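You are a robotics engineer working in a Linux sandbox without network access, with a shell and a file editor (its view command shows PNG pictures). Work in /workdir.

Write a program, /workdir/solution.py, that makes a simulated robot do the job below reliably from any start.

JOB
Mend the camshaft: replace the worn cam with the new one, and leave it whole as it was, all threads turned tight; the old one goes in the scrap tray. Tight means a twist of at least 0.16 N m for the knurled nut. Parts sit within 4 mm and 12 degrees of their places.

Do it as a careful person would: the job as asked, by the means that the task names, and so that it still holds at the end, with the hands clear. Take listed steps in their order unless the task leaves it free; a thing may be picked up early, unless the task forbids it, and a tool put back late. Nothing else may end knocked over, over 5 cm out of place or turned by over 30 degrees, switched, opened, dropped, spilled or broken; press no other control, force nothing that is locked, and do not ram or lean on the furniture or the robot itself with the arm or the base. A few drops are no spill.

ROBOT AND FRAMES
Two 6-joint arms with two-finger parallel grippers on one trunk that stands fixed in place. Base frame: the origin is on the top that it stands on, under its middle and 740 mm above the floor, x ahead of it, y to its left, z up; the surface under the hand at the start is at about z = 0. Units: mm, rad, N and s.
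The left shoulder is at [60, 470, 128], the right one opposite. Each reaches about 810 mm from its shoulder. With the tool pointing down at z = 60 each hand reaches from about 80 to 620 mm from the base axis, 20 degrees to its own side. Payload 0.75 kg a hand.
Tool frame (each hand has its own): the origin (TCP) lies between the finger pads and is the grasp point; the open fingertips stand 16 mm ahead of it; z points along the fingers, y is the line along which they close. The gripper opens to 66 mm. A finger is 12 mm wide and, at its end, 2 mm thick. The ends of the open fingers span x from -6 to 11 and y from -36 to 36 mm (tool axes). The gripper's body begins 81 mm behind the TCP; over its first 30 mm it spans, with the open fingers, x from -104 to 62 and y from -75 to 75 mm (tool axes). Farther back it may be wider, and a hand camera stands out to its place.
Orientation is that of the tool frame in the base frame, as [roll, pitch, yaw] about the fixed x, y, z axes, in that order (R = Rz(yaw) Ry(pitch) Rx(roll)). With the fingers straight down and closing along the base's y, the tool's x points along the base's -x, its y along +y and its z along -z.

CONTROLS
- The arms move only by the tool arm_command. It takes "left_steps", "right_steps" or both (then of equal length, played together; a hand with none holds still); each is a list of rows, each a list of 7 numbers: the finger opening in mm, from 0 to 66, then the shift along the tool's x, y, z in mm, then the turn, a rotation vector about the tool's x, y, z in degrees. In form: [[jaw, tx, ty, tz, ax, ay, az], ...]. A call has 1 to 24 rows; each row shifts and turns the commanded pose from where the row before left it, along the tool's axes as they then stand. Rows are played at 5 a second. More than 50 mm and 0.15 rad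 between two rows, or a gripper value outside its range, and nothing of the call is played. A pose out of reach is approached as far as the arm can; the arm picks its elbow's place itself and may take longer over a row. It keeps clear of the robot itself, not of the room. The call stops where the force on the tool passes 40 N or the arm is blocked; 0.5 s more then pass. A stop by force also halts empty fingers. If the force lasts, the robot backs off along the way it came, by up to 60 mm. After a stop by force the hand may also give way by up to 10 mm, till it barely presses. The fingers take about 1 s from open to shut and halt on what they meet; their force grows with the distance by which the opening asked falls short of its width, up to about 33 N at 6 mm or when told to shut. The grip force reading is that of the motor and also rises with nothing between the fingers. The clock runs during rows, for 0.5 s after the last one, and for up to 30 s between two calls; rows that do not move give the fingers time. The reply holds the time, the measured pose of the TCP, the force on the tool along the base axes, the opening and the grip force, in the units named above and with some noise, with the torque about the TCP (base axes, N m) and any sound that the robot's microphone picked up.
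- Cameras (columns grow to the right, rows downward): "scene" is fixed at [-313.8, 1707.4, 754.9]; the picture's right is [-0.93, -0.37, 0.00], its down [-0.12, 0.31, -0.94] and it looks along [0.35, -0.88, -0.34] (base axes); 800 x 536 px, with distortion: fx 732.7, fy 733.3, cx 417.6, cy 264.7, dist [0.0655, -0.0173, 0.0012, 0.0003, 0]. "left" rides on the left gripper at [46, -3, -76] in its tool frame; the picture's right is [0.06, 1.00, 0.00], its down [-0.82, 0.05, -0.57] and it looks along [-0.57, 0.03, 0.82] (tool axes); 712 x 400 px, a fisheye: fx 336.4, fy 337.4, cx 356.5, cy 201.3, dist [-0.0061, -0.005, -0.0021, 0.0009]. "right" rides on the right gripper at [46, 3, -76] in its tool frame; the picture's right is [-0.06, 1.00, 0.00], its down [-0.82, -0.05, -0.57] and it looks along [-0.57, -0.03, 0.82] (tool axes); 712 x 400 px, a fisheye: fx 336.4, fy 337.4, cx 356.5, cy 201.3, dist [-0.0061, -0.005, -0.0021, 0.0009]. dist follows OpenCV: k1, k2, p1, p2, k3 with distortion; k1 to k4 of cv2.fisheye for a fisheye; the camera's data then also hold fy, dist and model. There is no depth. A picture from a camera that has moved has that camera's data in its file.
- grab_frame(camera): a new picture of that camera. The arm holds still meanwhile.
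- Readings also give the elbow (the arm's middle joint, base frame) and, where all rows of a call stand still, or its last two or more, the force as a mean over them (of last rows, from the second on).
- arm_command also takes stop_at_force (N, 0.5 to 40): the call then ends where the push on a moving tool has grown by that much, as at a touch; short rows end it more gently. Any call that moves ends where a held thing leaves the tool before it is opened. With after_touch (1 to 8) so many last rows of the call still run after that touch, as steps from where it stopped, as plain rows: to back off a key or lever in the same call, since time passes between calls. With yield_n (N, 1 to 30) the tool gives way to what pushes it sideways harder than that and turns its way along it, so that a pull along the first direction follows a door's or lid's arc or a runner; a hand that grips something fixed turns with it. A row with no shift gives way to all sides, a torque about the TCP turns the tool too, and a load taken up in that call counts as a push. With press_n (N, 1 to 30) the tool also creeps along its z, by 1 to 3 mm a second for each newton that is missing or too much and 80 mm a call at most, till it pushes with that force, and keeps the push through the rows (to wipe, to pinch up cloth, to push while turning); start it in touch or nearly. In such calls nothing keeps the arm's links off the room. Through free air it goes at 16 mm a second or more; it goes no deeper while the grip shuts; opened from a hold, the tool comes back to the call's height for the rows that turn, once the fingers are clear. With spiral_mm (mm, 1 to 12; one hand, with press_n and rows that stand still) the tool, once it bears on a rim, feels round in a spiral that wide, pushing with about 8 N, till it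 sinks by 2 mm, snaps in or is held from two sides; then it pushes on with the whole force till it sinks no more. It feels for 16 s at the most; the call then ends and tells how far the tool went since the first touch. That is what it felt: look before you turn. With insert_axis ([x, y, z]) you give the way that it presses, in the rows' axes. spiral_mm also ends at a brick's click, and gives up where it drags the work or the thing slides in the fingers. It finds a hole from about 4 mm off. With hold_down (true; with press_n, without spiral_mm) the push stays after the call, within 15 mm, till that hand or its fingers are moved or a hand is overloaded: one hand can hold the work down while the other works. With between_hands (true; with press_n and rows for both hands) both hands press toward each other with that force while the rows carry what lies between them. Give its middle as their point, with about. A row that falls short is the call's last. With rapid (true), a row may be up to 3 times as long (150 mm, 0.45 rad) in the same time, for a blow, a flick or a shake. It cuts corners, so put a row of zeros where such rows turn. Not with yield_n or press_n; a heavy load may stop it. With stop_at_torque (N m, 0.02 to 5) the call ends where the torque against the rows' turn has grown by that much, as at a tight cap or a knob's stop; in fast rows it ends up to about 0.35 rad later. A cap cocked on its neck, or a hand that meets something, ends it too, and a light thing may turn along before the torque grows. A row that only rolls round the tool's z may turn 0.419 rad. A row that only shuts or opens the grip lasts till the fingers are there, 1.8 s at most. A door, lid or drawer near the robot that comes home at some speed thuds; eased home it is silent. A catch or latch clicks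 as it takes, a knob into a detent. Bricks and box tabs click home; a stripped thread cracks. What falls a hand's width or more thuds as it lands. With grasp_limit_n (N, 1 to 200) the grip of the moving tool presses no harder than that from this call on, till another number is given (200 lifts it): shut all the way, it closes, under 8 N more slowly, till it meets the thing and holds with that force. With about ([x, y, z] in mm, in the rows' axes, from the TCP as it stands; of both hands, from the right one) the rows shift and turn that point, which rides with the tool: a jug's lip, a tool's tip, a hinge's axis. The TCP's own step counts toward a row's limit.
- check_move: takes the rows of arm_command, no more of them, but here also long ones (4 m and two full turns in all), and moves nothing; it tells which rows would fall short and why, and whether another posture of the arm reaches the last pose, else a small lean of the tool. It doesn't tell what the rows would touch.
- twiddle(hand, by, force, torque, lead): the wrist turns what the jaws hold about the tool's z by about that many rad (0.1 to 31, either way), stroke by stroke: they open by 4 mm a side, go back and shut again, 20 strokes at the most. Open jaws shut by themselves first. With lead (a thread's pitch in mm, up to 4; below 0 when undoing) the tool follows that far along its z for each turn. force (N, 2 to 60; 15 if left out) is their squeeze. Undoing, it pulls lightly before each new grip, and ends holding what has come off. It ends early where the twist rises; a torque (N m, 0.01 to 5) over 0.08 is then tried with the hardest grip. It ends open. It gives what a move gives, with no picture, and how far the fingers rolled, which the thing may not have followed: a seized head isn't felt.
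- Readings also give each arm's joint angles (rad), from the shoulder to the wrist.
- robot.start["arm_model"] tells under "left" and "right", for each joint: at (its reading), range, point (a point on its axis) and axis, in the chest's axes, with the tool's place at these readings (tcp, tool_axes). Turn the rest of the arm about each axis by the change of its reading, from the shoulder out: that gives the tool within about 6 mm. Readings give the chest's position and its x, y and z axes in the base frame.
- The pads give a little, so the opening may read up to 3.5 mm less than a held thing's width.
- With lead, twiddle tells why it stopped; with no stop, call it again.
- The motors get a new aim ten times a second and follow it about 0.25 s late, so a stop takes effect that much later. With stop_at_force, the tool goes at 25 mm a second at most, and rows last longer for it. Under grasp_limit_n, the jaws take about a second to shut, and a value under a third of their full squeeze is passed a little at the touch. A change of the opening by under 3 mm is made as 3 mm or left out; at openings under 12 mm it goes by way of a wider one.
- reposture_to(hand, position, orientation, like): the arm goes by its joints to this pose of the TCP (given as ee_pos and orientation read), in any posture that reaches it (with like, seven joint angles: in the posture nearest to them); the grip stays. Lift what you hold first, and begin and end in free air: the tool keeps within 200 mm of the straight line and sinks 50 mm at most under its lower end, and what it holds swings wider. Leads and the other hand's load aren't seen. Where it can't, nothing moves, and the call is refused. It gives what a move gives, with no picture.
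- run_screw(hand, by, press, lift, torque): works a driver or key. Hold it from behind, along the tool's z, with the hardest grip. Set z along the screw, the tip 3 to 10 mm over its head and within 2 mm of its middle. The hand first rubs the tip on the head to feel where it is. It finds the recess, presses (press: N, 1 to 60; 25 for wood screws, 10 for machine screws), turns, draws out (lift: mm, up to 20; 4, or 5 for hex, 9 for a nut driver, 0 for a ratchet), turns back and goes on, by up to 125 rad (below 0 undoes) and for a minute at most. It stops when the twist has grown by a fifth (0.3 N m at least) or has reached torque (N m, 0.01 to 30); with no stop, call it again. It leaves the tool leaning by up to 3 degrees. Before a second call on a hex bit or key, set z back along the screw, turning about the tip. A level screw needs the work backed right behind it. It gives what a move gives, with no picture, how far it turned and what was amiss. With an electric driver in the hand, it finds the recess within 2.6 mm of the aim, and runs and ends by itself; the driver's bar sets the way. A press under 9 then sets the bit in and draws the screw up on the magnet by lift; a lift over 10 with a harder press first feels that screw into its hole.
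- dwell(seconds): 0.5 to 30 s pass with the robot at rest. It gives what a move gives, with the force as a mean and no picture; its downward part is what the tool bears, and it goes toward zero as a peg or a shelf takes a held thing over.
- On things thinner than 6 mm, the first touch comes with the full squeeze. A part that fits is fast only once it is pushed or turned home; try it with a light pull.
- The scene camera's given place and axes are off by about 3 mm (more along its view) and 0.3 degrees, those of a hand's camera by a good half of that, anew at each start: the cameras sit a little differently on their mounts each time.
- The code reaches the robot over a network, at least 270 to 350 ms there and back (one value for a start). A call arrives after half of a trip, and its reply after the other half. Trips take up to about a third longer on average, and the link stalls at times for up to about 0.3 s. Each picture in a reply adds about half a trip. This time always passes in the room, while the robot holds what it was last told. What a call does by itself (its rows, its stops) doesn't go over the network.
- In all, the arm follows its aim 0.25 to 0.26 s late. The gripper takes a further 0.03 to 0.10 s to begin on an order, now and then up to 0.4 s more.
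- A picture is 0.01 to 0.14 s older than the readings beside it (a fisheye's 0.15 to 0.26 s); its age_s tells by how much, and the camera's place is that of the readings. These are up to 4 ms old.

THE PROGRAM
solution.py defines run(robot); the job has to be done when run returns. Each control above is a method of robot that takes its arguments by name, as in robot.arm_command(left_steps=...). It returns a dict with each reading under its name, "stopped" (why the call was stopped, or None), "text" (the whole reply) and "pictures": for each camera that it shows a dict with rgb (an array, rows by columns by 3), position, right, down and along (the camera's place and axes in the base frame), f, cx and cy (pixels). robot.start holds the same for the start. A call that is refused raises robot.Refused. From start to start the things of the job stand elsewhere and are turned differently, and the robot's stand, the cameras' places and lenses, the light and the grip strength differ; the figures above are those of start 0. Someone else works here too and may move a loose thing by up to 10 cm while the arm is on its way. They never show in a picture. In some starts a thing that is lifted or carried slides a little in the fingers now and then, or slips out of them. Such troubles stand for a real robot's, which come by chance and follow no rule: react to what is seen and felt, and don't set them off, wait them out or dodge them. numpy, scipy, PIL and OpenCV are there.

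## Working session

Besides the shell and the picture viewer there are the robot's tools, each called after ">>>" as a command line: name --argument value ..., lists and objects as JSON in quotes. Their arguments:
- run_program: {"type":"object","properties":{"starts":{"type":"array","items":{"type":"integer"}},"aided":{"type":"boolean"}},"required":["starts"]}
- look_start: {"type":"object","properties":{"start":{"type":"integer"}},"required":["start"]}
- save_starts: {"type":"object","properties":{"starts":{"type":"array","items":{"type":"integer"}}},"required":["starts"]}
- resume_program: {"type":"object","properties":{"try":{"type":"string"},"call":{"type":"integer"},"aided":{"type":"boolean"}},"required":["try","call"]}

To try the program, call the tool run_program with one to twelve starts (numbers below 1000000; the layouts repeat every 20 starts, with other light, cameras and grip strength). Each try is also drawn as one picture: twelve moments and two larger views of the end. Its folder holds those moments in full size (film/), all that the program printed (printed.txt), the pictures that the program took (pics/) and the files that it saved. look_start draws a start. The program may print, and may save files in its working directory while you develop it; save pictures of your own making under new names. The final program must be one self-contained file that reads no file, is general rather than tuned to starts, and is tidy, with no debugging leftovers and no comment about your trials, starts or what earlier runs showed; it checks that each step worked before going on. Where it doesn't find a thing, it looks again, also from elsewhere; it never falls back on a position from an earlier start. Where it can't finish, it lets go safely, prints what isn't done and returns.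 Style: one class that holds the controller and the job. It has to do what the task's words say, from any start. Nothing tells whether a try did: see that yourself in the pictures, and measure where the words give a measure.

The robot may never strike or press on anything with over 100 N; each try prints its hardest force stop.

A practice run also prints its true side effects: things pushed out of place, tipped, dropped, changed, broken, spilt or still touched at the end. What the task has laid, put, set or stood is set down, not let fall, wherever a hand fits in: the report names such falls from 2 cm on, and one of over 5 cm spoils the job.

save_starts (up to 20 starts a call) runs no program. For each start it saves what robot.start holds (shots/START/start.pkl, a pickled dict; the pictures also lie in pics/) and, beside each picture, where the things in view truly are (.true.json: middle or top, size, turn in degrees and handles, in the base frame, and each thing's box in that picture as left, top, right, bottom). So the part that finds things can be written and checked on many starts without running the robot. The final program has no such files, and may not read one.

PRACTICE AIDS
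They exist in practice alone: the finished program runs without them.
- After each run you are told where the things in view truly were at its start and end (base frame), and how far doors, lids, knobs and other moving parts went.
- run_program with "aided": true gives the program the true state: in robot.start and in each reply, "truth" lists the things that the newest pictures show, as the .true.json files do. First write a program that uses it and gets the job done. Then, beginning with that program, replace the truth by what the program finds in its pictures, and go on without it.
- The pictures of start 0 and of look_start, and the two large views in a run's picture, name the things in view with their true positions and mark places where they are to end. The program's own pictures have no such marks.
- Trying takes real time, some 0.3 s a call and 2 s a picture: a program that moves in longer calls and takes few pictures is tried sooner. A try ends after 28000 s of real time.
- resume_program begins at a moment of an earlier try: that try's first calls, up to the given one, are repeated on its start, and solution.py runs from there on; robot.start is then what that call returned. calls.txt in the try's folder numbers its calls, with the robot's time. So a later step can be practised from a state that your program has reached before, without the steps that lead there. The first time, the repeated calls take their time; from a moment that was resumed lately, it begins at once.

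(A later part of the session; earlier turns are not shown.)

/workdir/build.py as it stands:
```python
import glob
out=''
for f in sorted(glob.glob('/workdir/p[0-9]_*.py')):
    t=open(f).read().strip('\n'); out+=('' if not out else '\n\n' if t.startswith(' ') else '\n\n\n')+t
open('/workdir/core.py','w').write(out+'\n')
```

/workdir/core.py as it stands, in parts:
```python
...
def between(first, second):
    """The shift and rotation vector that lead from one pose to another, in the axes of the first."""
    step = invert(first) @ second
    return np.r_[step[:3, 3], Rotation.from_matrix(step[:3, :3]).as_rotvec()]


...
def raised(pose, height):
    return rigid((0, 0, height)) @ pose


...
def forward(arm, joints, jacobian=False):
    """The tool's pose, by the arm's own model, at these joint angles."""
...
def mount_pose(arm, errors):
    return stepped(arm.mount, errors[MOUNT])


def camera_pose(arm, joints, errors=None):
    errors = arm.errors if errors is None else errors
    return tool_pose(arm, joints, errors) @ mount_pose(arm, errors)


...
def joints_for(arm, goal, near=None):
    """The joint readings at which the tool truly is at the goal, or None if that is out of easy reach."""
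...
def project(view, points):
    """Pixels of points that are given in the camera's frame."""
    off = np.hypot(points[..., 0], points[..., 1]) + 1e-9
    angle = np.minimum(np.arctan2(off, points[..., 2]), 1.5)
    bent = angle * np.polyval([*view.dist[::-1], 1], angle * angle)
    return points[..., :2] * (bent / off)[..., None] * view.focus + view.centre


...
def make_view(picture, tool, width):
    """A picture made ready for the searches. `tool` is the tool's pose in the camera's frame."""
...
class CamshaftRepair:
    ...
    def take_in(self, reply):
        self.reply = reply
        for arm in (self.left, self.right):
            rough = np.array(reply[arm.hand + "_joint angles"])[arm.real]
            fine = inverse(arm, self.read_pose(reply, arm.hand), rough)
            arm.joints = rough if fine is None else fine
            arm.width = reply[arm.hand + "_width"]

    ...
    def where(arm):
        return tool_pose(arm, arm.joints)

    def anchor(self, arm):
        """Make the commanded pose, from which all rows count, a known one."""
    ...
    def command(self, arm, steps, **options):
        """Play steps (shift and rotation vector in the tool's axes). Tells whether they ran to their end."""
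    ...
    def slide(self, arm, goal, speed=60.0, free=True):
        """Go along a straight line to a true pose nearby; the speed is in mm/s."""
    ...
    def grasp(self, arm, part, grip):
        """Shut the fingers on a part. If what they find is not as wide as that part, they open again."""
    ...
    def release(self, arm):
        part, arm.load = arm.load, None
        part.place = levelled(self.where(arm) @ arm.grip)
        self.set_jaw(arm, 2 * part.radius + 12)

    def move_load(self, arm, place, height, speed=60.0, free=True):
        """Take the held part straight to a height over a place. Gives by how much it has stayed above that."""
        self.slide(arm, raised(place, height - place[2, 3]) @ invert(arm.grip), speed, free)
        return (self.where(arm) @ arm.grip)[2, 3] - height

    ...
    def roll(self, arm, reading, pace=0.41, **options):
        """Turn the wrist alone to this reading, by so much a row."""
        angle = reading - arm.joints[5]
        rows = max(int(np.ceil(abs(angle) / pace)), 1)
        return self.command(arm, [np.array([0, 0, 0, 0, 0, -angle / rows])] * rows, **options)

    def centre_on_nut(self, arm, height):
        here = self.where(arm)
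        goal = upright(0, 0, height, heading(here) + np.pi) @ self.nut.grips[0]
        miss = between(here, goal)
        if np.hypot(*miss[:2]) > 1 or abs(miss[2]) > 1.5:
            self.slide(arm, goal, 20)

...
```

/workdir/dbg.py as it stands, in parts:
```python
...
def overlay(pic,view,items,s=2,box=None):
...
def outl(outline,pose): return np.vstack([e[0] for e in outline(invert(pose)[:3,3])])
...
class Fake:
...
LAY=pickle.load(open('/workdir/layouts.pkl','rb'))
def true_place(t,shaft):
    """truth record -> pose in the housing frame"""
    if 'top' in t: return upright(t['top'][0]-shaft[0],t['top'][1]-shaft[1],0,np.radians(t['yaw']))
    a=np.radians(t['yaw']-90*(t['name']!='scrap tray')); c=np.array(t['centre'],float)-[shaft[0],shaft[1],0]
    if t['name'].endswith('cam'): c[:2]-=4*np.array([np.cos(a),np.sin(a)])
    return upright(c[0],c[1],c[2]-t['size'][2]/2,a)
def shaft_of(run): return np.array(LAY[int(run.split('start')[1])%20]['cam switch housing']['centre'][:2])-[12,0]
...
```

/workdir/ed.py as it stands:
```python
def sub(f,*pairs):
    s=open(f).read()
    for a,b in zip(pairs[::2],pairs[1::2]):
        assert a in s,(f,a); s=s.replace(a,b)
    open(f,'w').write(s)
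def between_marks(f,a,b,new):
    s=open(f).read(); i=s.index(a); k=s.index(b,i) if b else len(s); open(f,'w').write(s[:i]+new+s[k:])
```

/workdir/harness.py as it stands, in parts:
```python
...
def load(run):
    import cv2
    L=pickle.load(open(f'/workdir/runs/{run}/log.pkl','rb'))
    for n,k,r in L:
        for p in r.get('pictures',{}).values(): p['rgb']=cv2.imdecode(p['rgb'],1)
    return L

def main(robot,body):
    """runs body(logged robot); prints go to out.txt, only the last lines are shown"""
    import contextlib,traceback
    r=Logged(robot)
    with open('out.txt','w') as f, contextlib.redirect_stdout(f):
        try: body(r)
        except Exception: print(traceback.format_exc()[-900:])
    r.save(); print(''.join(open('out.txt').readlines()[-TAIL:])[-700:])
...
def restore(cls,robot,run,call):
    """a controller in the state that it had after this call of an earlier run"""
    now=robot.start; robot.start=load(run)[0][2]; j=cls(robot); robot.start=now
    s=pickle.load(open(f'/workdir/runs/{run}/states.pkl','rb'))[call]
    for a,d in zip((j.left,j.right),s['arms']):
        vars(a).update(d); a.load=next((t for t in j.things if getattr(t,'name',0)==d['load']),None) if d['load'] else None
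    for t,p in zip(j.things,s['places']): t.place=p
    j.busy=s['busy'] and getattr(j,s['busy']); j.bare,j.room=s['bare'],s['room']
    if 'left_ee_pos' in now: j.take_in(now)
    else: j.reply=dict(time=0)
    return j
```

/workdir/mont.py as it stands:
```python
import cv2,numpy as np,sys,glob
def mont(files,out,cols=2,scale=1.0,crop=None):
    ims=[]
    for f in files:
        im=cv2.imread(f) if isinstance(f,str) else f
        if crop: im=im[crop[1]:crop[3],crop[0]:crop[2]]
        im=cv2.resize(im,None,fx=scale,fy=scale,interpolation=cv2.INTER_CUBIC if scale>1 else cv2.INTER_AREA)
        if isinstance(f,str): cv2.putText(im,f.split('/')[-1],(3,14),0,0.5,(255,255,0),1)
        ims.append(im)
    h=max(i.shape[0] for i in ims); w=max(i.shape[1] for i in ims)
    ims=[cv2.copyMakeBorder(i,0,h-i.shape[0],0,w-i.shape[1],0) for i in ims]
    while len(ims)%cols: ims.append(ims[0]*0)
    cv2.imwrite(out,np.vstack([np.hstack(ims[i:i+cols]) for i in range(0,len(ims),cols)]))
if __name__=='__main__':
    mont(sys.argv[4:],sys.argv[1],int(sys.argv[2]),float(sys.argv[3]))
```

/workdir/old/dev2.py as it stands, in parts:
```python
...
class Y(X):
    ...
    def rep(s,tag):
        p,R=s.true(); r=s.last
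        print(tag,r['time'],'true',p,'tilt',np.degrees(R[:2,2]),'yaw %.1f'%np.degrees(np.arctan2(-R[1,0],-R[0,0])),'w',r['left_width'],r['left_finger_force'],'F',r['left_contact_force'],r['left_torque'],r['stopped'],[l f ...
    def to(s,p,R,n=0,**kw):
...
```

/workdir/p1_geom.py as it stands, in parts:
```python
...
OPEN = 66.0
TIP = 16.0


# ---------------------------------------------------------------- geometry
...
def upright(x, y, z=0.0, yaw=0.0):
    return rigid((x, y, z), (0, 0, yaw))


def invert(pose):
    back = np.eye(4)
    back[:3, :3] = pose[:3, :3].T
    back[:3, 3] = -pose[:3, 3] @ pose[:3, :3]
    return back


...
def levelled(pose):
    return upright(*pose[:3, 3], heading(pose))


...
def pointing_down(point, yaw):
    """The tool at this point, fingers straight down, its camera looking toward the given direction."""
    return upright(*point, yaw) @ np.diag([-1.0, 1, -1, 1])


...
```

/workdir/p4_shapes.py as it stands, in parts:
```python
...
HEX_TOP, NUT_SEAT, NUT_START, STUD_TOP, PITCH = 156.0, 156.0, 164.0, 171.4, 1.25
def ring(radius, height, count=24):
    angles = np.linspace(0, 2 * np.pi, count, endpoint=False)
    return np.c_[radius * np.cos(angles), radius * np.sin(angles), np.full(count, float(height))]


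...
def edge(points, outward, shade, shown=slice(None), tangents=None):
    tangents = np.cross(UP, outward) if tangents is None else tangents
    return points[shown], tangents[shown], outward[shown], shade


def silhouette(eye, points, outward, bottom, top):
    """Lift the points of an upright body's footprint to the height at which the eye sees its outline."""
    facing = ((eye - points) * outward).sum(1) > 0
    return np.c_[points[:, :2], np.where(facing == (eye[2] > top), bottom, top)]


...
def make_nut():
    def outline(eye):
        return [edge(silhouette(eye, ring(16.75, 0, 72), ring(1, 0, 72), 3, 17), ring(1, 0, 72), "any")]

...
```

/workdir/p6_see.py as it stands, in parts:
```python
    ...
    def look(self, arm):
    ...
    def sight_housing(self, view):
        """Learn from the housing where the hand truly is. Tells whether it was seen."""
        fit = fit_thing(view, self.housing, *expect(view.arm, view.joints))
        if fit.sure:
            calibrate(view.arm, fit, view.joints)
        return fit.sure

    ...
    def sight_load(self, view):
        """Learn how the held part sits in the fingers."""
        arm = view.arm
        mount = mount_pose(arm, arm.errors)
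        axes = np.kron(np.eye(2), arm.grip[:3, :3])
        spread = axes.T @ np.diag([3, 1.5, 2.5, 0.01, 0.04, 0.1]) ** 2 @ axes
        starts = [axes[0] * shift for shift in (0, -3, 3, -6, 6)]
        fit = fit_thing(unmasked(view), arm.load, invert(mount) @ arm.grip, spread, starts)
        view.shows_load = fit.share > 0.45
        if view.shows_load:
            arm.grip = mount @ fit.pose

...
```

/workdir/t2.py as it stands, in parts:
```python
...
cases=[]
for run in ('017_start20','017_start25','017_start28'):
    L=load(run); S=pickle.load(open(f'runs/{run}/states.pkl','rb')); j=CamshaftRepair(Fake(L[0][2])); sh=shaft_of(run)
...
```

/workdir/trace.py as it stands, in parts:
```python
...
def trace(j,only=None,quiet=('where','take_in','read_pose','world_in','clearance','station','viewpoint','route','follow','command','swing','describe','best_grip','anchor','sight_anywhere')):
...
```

```bash
cd /workdir && python3 - <<'E'
from ed import *
sub('p4_shapes.py','''        return [edge(silhouette(eye, ring(16.75, 0, 72), ring(1, 0, 72), 3, 17), ring(1, 0, 72), "any")]''','''        return [edge(silhouette(eye, ring(16.9, 0, 72), ring(1, 0, 72), 3.2, 16.5), ring(1, 0, 72), "any"),
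                edge(ring(5.2, 17, 20), -ring(1, 0, 20), "any")]''')
sub('p1_geom.py','return upright(*point, yaw) @ np.diag([-1.0, 1, -1, 1])','return upright(*point, yaw) @ OVERTURNED','TIP = 16.0\n','TIP = 16.0\nOVERTURNED = np.diag([-1.0, 1, -1, 1])\n')
sub('p6_see.py','''        axes = np.kron(np.eye(2), arm.grip[:3, :3])
''','''        square = OVERTURNED @ levelled(OVERTURNED @ arm.grip)
        axes = np.kron(np.eye(2), square[:3, :3])
''','invert(mount) @ arm.grip, spread','invert(mount) @ square, spread')
E
python3 build.py; cat > solution.py <<'E'
for f in ('core','harness','trace'): exec(open('/workdir/%s.py'%f).read())
def run(robot): main(robot,body)
TAIL=1
def nut(j):
    t=[t for t in j.reply.get('truth',[]) if 'nut' in t['name']]
    return [(np.array(t['centre'])-[245,90,8.5],t['yaw'],t.get('tilt')) for t in t]
def extra(j): return {k:v for k,v in j.reply.items() if k in('heard','left_mean force') or 'stopped' in k and v}
def body(r):
    j=restore(CamshaftRepair,r,'017_start20',284); trace(j,only=()); L=j.left
    j.take_in(r.dwell(seconds=0.5)); j.sight_housing(j.look(L))
    est=lambda:(j.where(L)@L.grip)[:3,3]
    sag,fr=L.sag.copy(),L.friction.copy()
    for gain in (0,0.6):
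      for i in range(6):
        j.move_load(L,np.eye(4),STUD_TOP+16,60,False); up=est()
        j.move_load(L,np.eye(4),STUD_TOP+4,40,False); miss=joints_for(L,upright(0,0,STUD_TOP+4)@invert(L.grip),L.joints)-L.joints
        L.sag+=gain*miss; print(gain,up,est(),miss*1e3,nut(j))
    for off in ((2.5,2),(-3,1),(0,-2.5)):
        j.move_load(L,upright(*off),STUD_TOP+12,60,False); j.move_load(L,upright(*off),STUD_TOP+3,40,False); j.move_load(L,upright(*off),STUD_TOP-1,20,False); print('touch',est(),nut(j),j.reply['left_contact_force'])
        t=j.reply['time']; j.take_in(r.arm_command(left_steps=[[0,0,0,0,0,0,0]]*3,press_n=6,spiral_mm=5)); print('spiral %.0fs'%(j.reply['time']-t),est(),nut(j),j.reply['left_contact_force'],j.reply['text'][j.reply['text'].index('chest axes')+62:])
        j.anchor(L); print(est(),nut(j))
E
```

```text
(no output)
```

>>> resume_program --try "017_start20" --call 284 --aided true

```text
start 20: the program ran to its end; ended at 630 s after 41 calls; force stops 0; side effects: cs nut is still touched; picture: runs/019_start20/film.png
truly, at the start (base frame, mm): blue cam middle [241.0, 90.0, 65.0], turned -90.0 degrees; white cam middle [247.0, 94.0, 86.0], turned 150.0 degrees; new cam middle [215.0, -130.0, 6.0], turned 144.0 degrees; green cam middle [243.0, 94.0, 128.0], turned -150.0 degrees; yellow cam middle [243.0, 87.0, 149.0], turned -30.0 degrees; knurled nut middle [245.0, 90.0, 165.0], turned -90.0 degrees; worn cam middle [247.0, 87.0, 107.0], turned 30.0 degrees; scrap tray top [415.0, -130.0, 4.0], turned -110.0 degrees; cam switch housing middle [257.0, 90.0, 85.0], turned -90.0 degrees; scrap tray middle [415.0, -130.0, 18.0], turned -110.0 degrees; timing chart middle [409.0, 460.0, 133.0], turned -108.0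 degrees
truly, at the end (base frame, mm): blue cam middle [241.0, 90.0, 65.0], turned -90.0 degrees; white cam middle [247.0, 94.0, 86.0], turned 150.0 degrees; new cam middle [247.0, 87.0, 107.0], turned 31.0 degrees; cam spacer middle [244.0, 90.0, 117.0], turned -91.0 degrees; green cam middle [243.0, 94.0, 128.0], turned -149.0 degrees; yellow cam middle [243.0, 87.0, 149.0], turned -31.0 degrees; knurled nut middle [245.0, 90.0, 172.0], turned -150.0 degrees; worn cam middle [410.0, -115.0, 10.0], turned 143.0 degrees; scrap tray top [413.0, -129.0, 4.0], turned -110.0 degrees; cam switch housing middle [257.0, 90.0, 85.0], turned -90.0 degrees; scrap tray middle [413.0, -129.0, 18.0], turned -110.0 degrees; timing chart middle [409.0, 460.0, 133.0], turned -108.0 degrees
[  0.5   0.  163.7] [(array([  0. ,   0. , 163.5]), -150.0, 0)]
```

```bash
cd /workdir && cat runs/019_start20/out.txt | cut -c1-450 | sed 's/array//g'
```

```text
0 [  0.1   1.9 183.8] [ -0.7   1.7 173. ] [ 0.1 -0.3 -7.5  0.6 -0.6  2.8] [(([ -2. ,   2. , 173.5]), -150.0, 0)]
0 [ -0.7   1.2 187. ] [ -0.3   0.8 174.7] [ 0.6  0.4 -2.7 -0.6 -1.   0.3] [(([ -1. ,   1. , 175.5]), -150.0, 1)]
0 [ -0.2   0.5 187.2] [  0.1   1.8 174.6] [ 2.2  0.3 -3.  -0.1 -3.9  4.9] [(([ -1. ,   2. , 175.5]), -150.0, 0)]
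0 [ -0.6   1.2 188. ] [ -0.1   1.4 174. ] [ 1.   2.2 -7.9  0.4  2.7  5.7] [(([ -1. ,   2. , 174.5]), -150.0, 0)]
0 [  0.2   0.5 186.8] [  0.3   1.2 173.1] [  2.    2.  -10.7  -0.4   7.4   4.8] [(([ -1. ,   1. , 173.5]), -150.0, 1)]
0 [ -0.1   0.4 185.5] [ -0.6   0.8 174.2] [ 0.4  2.  -7.  -1.4  3.4  1.1] [(([ -1. ,   1. , 174.5]), -150.0, 1)]
0.6 [  0.3   0.6 187.1] [ -0.1   1.7 172.6] [  1.9   2.1 -12.2  -0.6   6.7   2.7] [(([ -1. ,   2. , 173.5]), -150.0, 0)]
0.6 [  0.6   0.3 188.4] [  1.1  -0.7 176.4] [ 2.2 -1.4  5.2 -1.2 -1.   2.6] [(([  0. ,   0. , 176.5]), -150.0, 1)]
0.6 [  0.4   0.3 188.1] [ -0.3   1.1 175.8] [-2.1  0.8  0.1  5.2 -4.9  0.2] [(([ -1. ,   1. , 176.5]), -150.0, 1)]
0.6 [  0.2   0.6 186.8] [ -0.6   1.  173.8] [-1.4  0.4 -6.1  2.1  1.3  1.2] [(([ -1. ,   1. , 174.5]), -150.0, 0)]
0.6 [  0.2  -0.2 188.3] [  0.6  -0.5 177.6] [-0.6  0.7  6.4  2.8 -3.4  1.7] [(([ -1. ,   0. , 178.5]), -150.0, 1)]
0.6 [  0.5  -0.8 187.9] [ -0.9  -1.4 176.6] [-0.7  0.6  3.1 -5.3  0.8 -2.1] [(([ -2. ,  -1. , 177.5]), -150.0, 1)]
touch [  1.8   2.4 170.2] [(([  1. ,   2. , 170.5]), -150.0, 1)] [1.7, -3.4, 4.6]
spiral 4s [  1.   -0.  162.9] [(([  0. ,   0. , 163.5]), -150.0, 0)] [0.2, 0.2, 0.2] ]
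stopped in row 3 (left hand): it sank and bears again, or is held from two sides; the commanded pose is now the measured one
[  1.   -0.  162.9] [(([  0. ,   0. , 163.5]), -150.0, 0)]
touch [ -2.8   1.1 171.2] [(([ -4. ,   1. , 170.5]), -150.0, 0)] [5.0, -9.0, 2.7]
spiral 7s [  1.   -0.1 163.4] [(([  0. ,   0. , 163.5]), -150.0, 0)] [2.6, -5.1, 7.1] ]
stopped in row 3 (left hand): it sank and bears again, or is held from two sides; the commanded pose is now the measured one
[  1.   -0.1 163.5] [(([  0. ,   0. , 163.5]), -150.0, 0)]
touch [  0.1  -2.3 170.8] [(([ -1. ,  -2. , 170.5]), -150.0, 0)] [4.2, -8.7, 3.5]
spiral 9s [  0.5   0.  163.7] [(([  0. ,   0. , 163.5]), -150.0, 0)] [-1.0, -0.1, 0.4] ]
stopped in row 3 (left hand): it sank and bears again, or is held from two sides; the commanded pose is now the measured one
[  0.5   0.  163.7] [(([  0. ,   0. , 163.5]), -150.0, 0)]
```

```bash
cd /workdir && tail -2 runs/019_start20/calls.txt; cat > solution.py <<'E'
for f in ('core','harness','trace'): exec(open('/workdir/%s.py'%f).read())
def run(robot): main(robot,body)
TAIL=1
def nut(j):
    t=[t for t in j.reply.get('truth',[]) if 'nut' in t['name']]
    return [(t['centre'][2]-8.5,t['yaw'],t.get('tilt')) for t in t]
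def extra(j): return {k:v for k,v in j.reply.items() if k in('heard','left_mean force') or 'stopped' in k and v}
def body(r):
    j=restore(CamshaftRepair,r,'019_start20',41); trace(j,only=()); L=j.left
    j.release(L); print(nut(j)); h=NUT_START
    for i in range(6):
        j.roll(L,STROKE/2); j.centre_on_nut(L,h); j.grasp(L,j.nut,None)
        j.command(L,[np.array([0,0,2/14,0,0,STROKE/14])]*14); print('stroke',len(r.log)-1,j.where(L)[:3,3],j.reply['left_torque'],j.reply['left_contact_force'],nut(j),extra(j))
        h-=1.11; j.release(L)
    j.roll(L,STROKE/2); j.centre_on_nut(L,h); j.grasp(L,j.nut,None)
    j.command(L,[np.array([0,0,1/10,0,0,0.4])]*10); print('last',len(r.log)-1,nut(j),j.reply['left_torque'])
    j.release(L); j.roll(L,STROKE/2); j.centre_on_nut(L,h-1); j.grasp(L,j.nut,None)
    for i in range(36):
        j.command(L,[np.array([0,0,0,0,0,0.075])]*2); T=j.reply['left_torque']
        print('%d %.3f lag %.3f T %s'%(len(r.log)-1,L.joints[5],between(forward(L,L.joints),L.aim)[5],T[2]),L.width,nut(j),extra(j))
        if 'heard' in j.reply: break
    j.release(L); j.slide(L,raised(j.where(L),40))
E
python3 - <<'E'
from ed import *
sub('/workdir/harness.py',"robot.start=load(run)[0][2]","robot.start=pickle.load(open('/workdir/shots/0/start.pkl','rb')) if 0 else first_start(run)")
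sub('/workdir/harness.py',"pickle.load(open('/workdir/shots/0/start.pkl','rb')) if 0 else ","")
open('/workdir/harness.py','a').write('''
def first_start(run):
    import glob,os
    for d in sorted(glob.glob('/workdir/runs/*_'+run.split('_')[1]),reverse=True):
        if os.path.basename(d)<=run and os.path.exists(d+'/log.pkl'):
            s=load(os.path.basename(d))[0][2]
            if 'arm_model' in s: return s
''')
E
```

```text
324 628.8 s arm_command
325 629.8 s reposture_to
```

>>> resume_program --try "019_start20" --call 325 --aided true

```text
start 20: the program ran to its end; ended at 630 s after 0 calls; force stops 0; side effects: cs nut is still touched; picture: runs/020_start20/film.png
truly, at the start (base frame, mm): blue cam middle [241.0, 90.0, 65.0], turned -90.0 degrees; white cam middle [247.0, 94.0, 86.0], turned 150.0 degrees; new cam middle [215.0, -130.0, 6.0], turned 144.0 degrees; green cam middle [243.0, 94.0, 128.0], turned -150.0 degrees; yellow cam middle [243.0, 87.0, 149.0], turned -30.0 degrees; knurled nut middle [245.0, 90.0, 165.0], turned -90.0 degrees; worn cam middle [247.0, 87.0, 107.0], turned 30.0 degrees; scrap tray top [415.0, -130.0, 4.0], turned -110.0 degrees; cam switch housing middle [257.0, 90.0, 85.0], turned -90.0 degrees; scrap tray middle [415.0, -130.0, 18.0], turned -110.0 degrees; timing chart middle [409.0, 460.0, 133.0], turned -108.0 degrees
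truly, at the end (base frame, mm): blue cam middle [241.0, 90.0, 65.0], turned -90.0 degrees; white cam middle [247.0, 94.0, 86.0], turned 150.0 degrees; new cam middle [247.0, 87.0, 107.0], turned 31.0 degrees; cam spacer middle [244.0, 90.0, 117.0], turned -91.0 degrees; green cam middle [243.0, 94.0, 128.0], turned -149.0 degrees; yellow cam middle [243.0, 87.0, 149.0], turned -31.0 degrees; knurled nut middle [245.0, 90.0, 172.0], turned -150.0 degrees; worn cam middle [410.0, -115.0, 10.0], turned 143.0 degrees; scrap tray top [413.0, -129.0, 4.0], turned -110.0 degrees; cam switch housing middle [257.0, 90.0, 85.0], turned -90.0 degrees; scrap tray middle [413.0, -129.0, 18.0], turned -110.0 degrees; timing chart middle [409.0, 460.0, 133.0], turned -108.0 degrees
```

```bash
cd /workdir && cat runs/020_start20/out.txt | cut -c1-200 | sed 's/array//g'
```

```text
Traceback (most recent call last):
  File "<string>", line 31, in main
  File "solution.py", line 9, in body
    j=restore(CamshaftRepair,r,'019_start20',41); trace(j,only=()); L=j.left
  File "<string>", line 44, in restore
  File "<string>", line 666, in __init__
  File "<string>", line 688, in describe
KeyError: 'right'
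```

```bash
cd /workdir && sed -i "s/if 'arm_model' in s: return s/if s.get('time')==0: return s/" harness.py
```

```text
(no output)
```

>>> resume_program --try "019_start20" --call 325 --aided true

```text
start 20: the program ran to its end; ended at 725 s after 48 calls; force stops 0; side effects: cs nut is still touched; picture: runs/021_start20/film.png
truly, at the start (base frame, mm): blue cam middle [241.0, 90.0, 65.0], turned -90.0 degrees; white cam middle [247.0, 94.0, 86.0], turned 150.0 degrees; new cam middle [215.0, -130.0, 6.0], turned 144.0 degrees; green cam middle [243.0, 94.0, 128.0], turned -150.0 degrees; yellow cam middle [243.0, 87.0, 149.0], turned -30.0 degrees; knurled nut middle [245.0, 90.0, 165.0], turned -90.0 degrees; worn cam middle [247.0, 87.0, 107.0], turned 30.0 degrees; scrap tray top [415.0, -130.0, 4.0], turned -110.0 degrees; cam switch housing middle [257.0, 90.0, 85.0], turned -90.0 degrees; scrap tray middle [415.0, -130.0, 18.0], turned -110.0 degrees; timing chart middle [409.0, 460.0, 133.0], turned -108.0 degrees
truly, at the end (base frame, mm): blue cam middle [240.0, 91.0, 65.0], turned -90.0 degrees; white cam middle [246.0, 94.0, 86.0], turned 150.0 degrees; new cam middle [246.0, 87.0, 107.0], turned 30.0 degrees; cam spacer middle [244.0, 91.0, 117.0], turned -91.0 degrees; green cam middle [242.0, 94.0, 128.0], turned -150.0 degrees; yellow cam middle [242.0, 87.0, 149.0], turned -31.0 degrees; knurled nut middle [244.0, 91.0, 165.0], turned -152.0 degrees; worn cam middle [410.0, -115.0, 10.0], turned 143.0 degrees; scrap tray top [413.0, -129.0, 4.0], turned -110.0 degrees; cam switch housing middle [256.0, 91.0, 85.0], turned -90.0 degrees; scrap tray middle [413.0, -129.0, 18.0], turned -110.0 degrees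; timing chart middle [409.0, 460.0, 133.0], turned -108.0 degrees
```

```bash
cd /workdir && cat runs/021_start20/out.txt | cut -c1-200 | sed 's/array//g'
```

```text
[(163.5, -150.0, 0)]
stroke 5 [  0.1   0.1 182.3] [0.19, -0.1, 0.06] [-3.7, 6.5, 0.1] [(162.5, -110.0, 0)] {}
stroke 10 [ -0.8   1.3 184.6] [-0.23, 0.17, 0.05] [4.3, -6.2, 1.7] [(161.5, -70.0, 0)] {}
stroke 15 [  0.8  -0.4 181.7] [0.23, -0.03, 0.04] [-2.5, 4.3, 0.0] [(160.5, -30.0, 0)] {}
stroke 20 [  0.3   0.  182.5] [-0.01, 0.25, 0.03] [5.6, -10.5, 0.8] [(159.5, 9.0, 0)] {}
stroke 25 [  0.5  -0.3 180.9] [0.39, -0.03, -0.02] [-3.5, 4.6, 1.3] [(157.5, 49.0, 0)] {}
stroke 30 [ -0.4   0.8 181.2] [-0.25, 0.15, 0.03] [2.5, -6.2, -0.1] [(156.5, 89.0, 0)] {}
last 35 [(156.5, -139.0, 0)] [-0.35, -0.21, 0.26]
40 2.652 lag 0.032 T 0.24 32.2 [(156.5, -139.0, 0)] {}
41 2.513 lag 0.043 T 0.33 32.2 [(156.5, -146.0, 0)] {}
42 2.389 lag 0.070 T 0.49 32.2 [(156.5, -152.0, 0)] {}
43 2.237 lag 0.067 T 0.59 33.0 [(156.5, -152.0, 0)] {}
44 2.048 lag 0.023 T 0.24 32.2 [(156.5, -152.0, 0)] {}
45 1.927 lag 0.046 T 0.47 32.2 [(156.5, -152.0, 0)] {}
46 1.727 lag -0.014 T 0.08 28.6 [(156.5, -152.0, 0)] {}
47 1.642 lag 0.049 T 0.64 27.7 [(156.5, -152.0, 0)] {}
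Traceback (most recent call last):
  File "<string>", line 31, in main
  File "solution.py", line 19, in body
    j.command(L,[np.([0,0,0,0,0,0.075])]*2); T=j.reply['left_torque']
    ~~~~~~~~~^^^^^^^^^^^^^^^^^^^^^^^^^^^^^^^^^^^
  File "<string>", line 736, in command
<run_path>.Dropped
```

```bash
cd /workdir && cat > t2.py <<'E'
from dbg import *
from harness import *
run='017_start20'; L=load(run); S=pickle.load(open(f'runs/{run}/states.pkl','rb')); j=CamshaftRepair(Fake(L[0][2])); ims=[]
T=true_place(LAY[0]['scrap tray'],shaft_of(run))
for i in (165,167,169,171):
    a=Record(**{**vars(j.right),**S[i-1]['arms'][1]}); pic=L[i][2]['pictures']['right']; view=make_view(pic,invert(mount_pose(a,a.errors)),45)
    p=invert(camera_pose(a,a.joints))@T
    ims.append(overlay(pic,view,[(p,outl(tray_outline,p),(0,255,0))],s=2.5,box=(p,240,150)))
    sh=view.shades['steel']; c=project(view,p[:3,3]); ims.append(overlay(dict(rgb=np.dstack([(sh*255).astype(np.uint8)]*3)),view,[],s=2.5,box=(p,240,150)))
mont(ims,'v/a.png',2)
E
python3 t2.py
```

```text
(no output)
```

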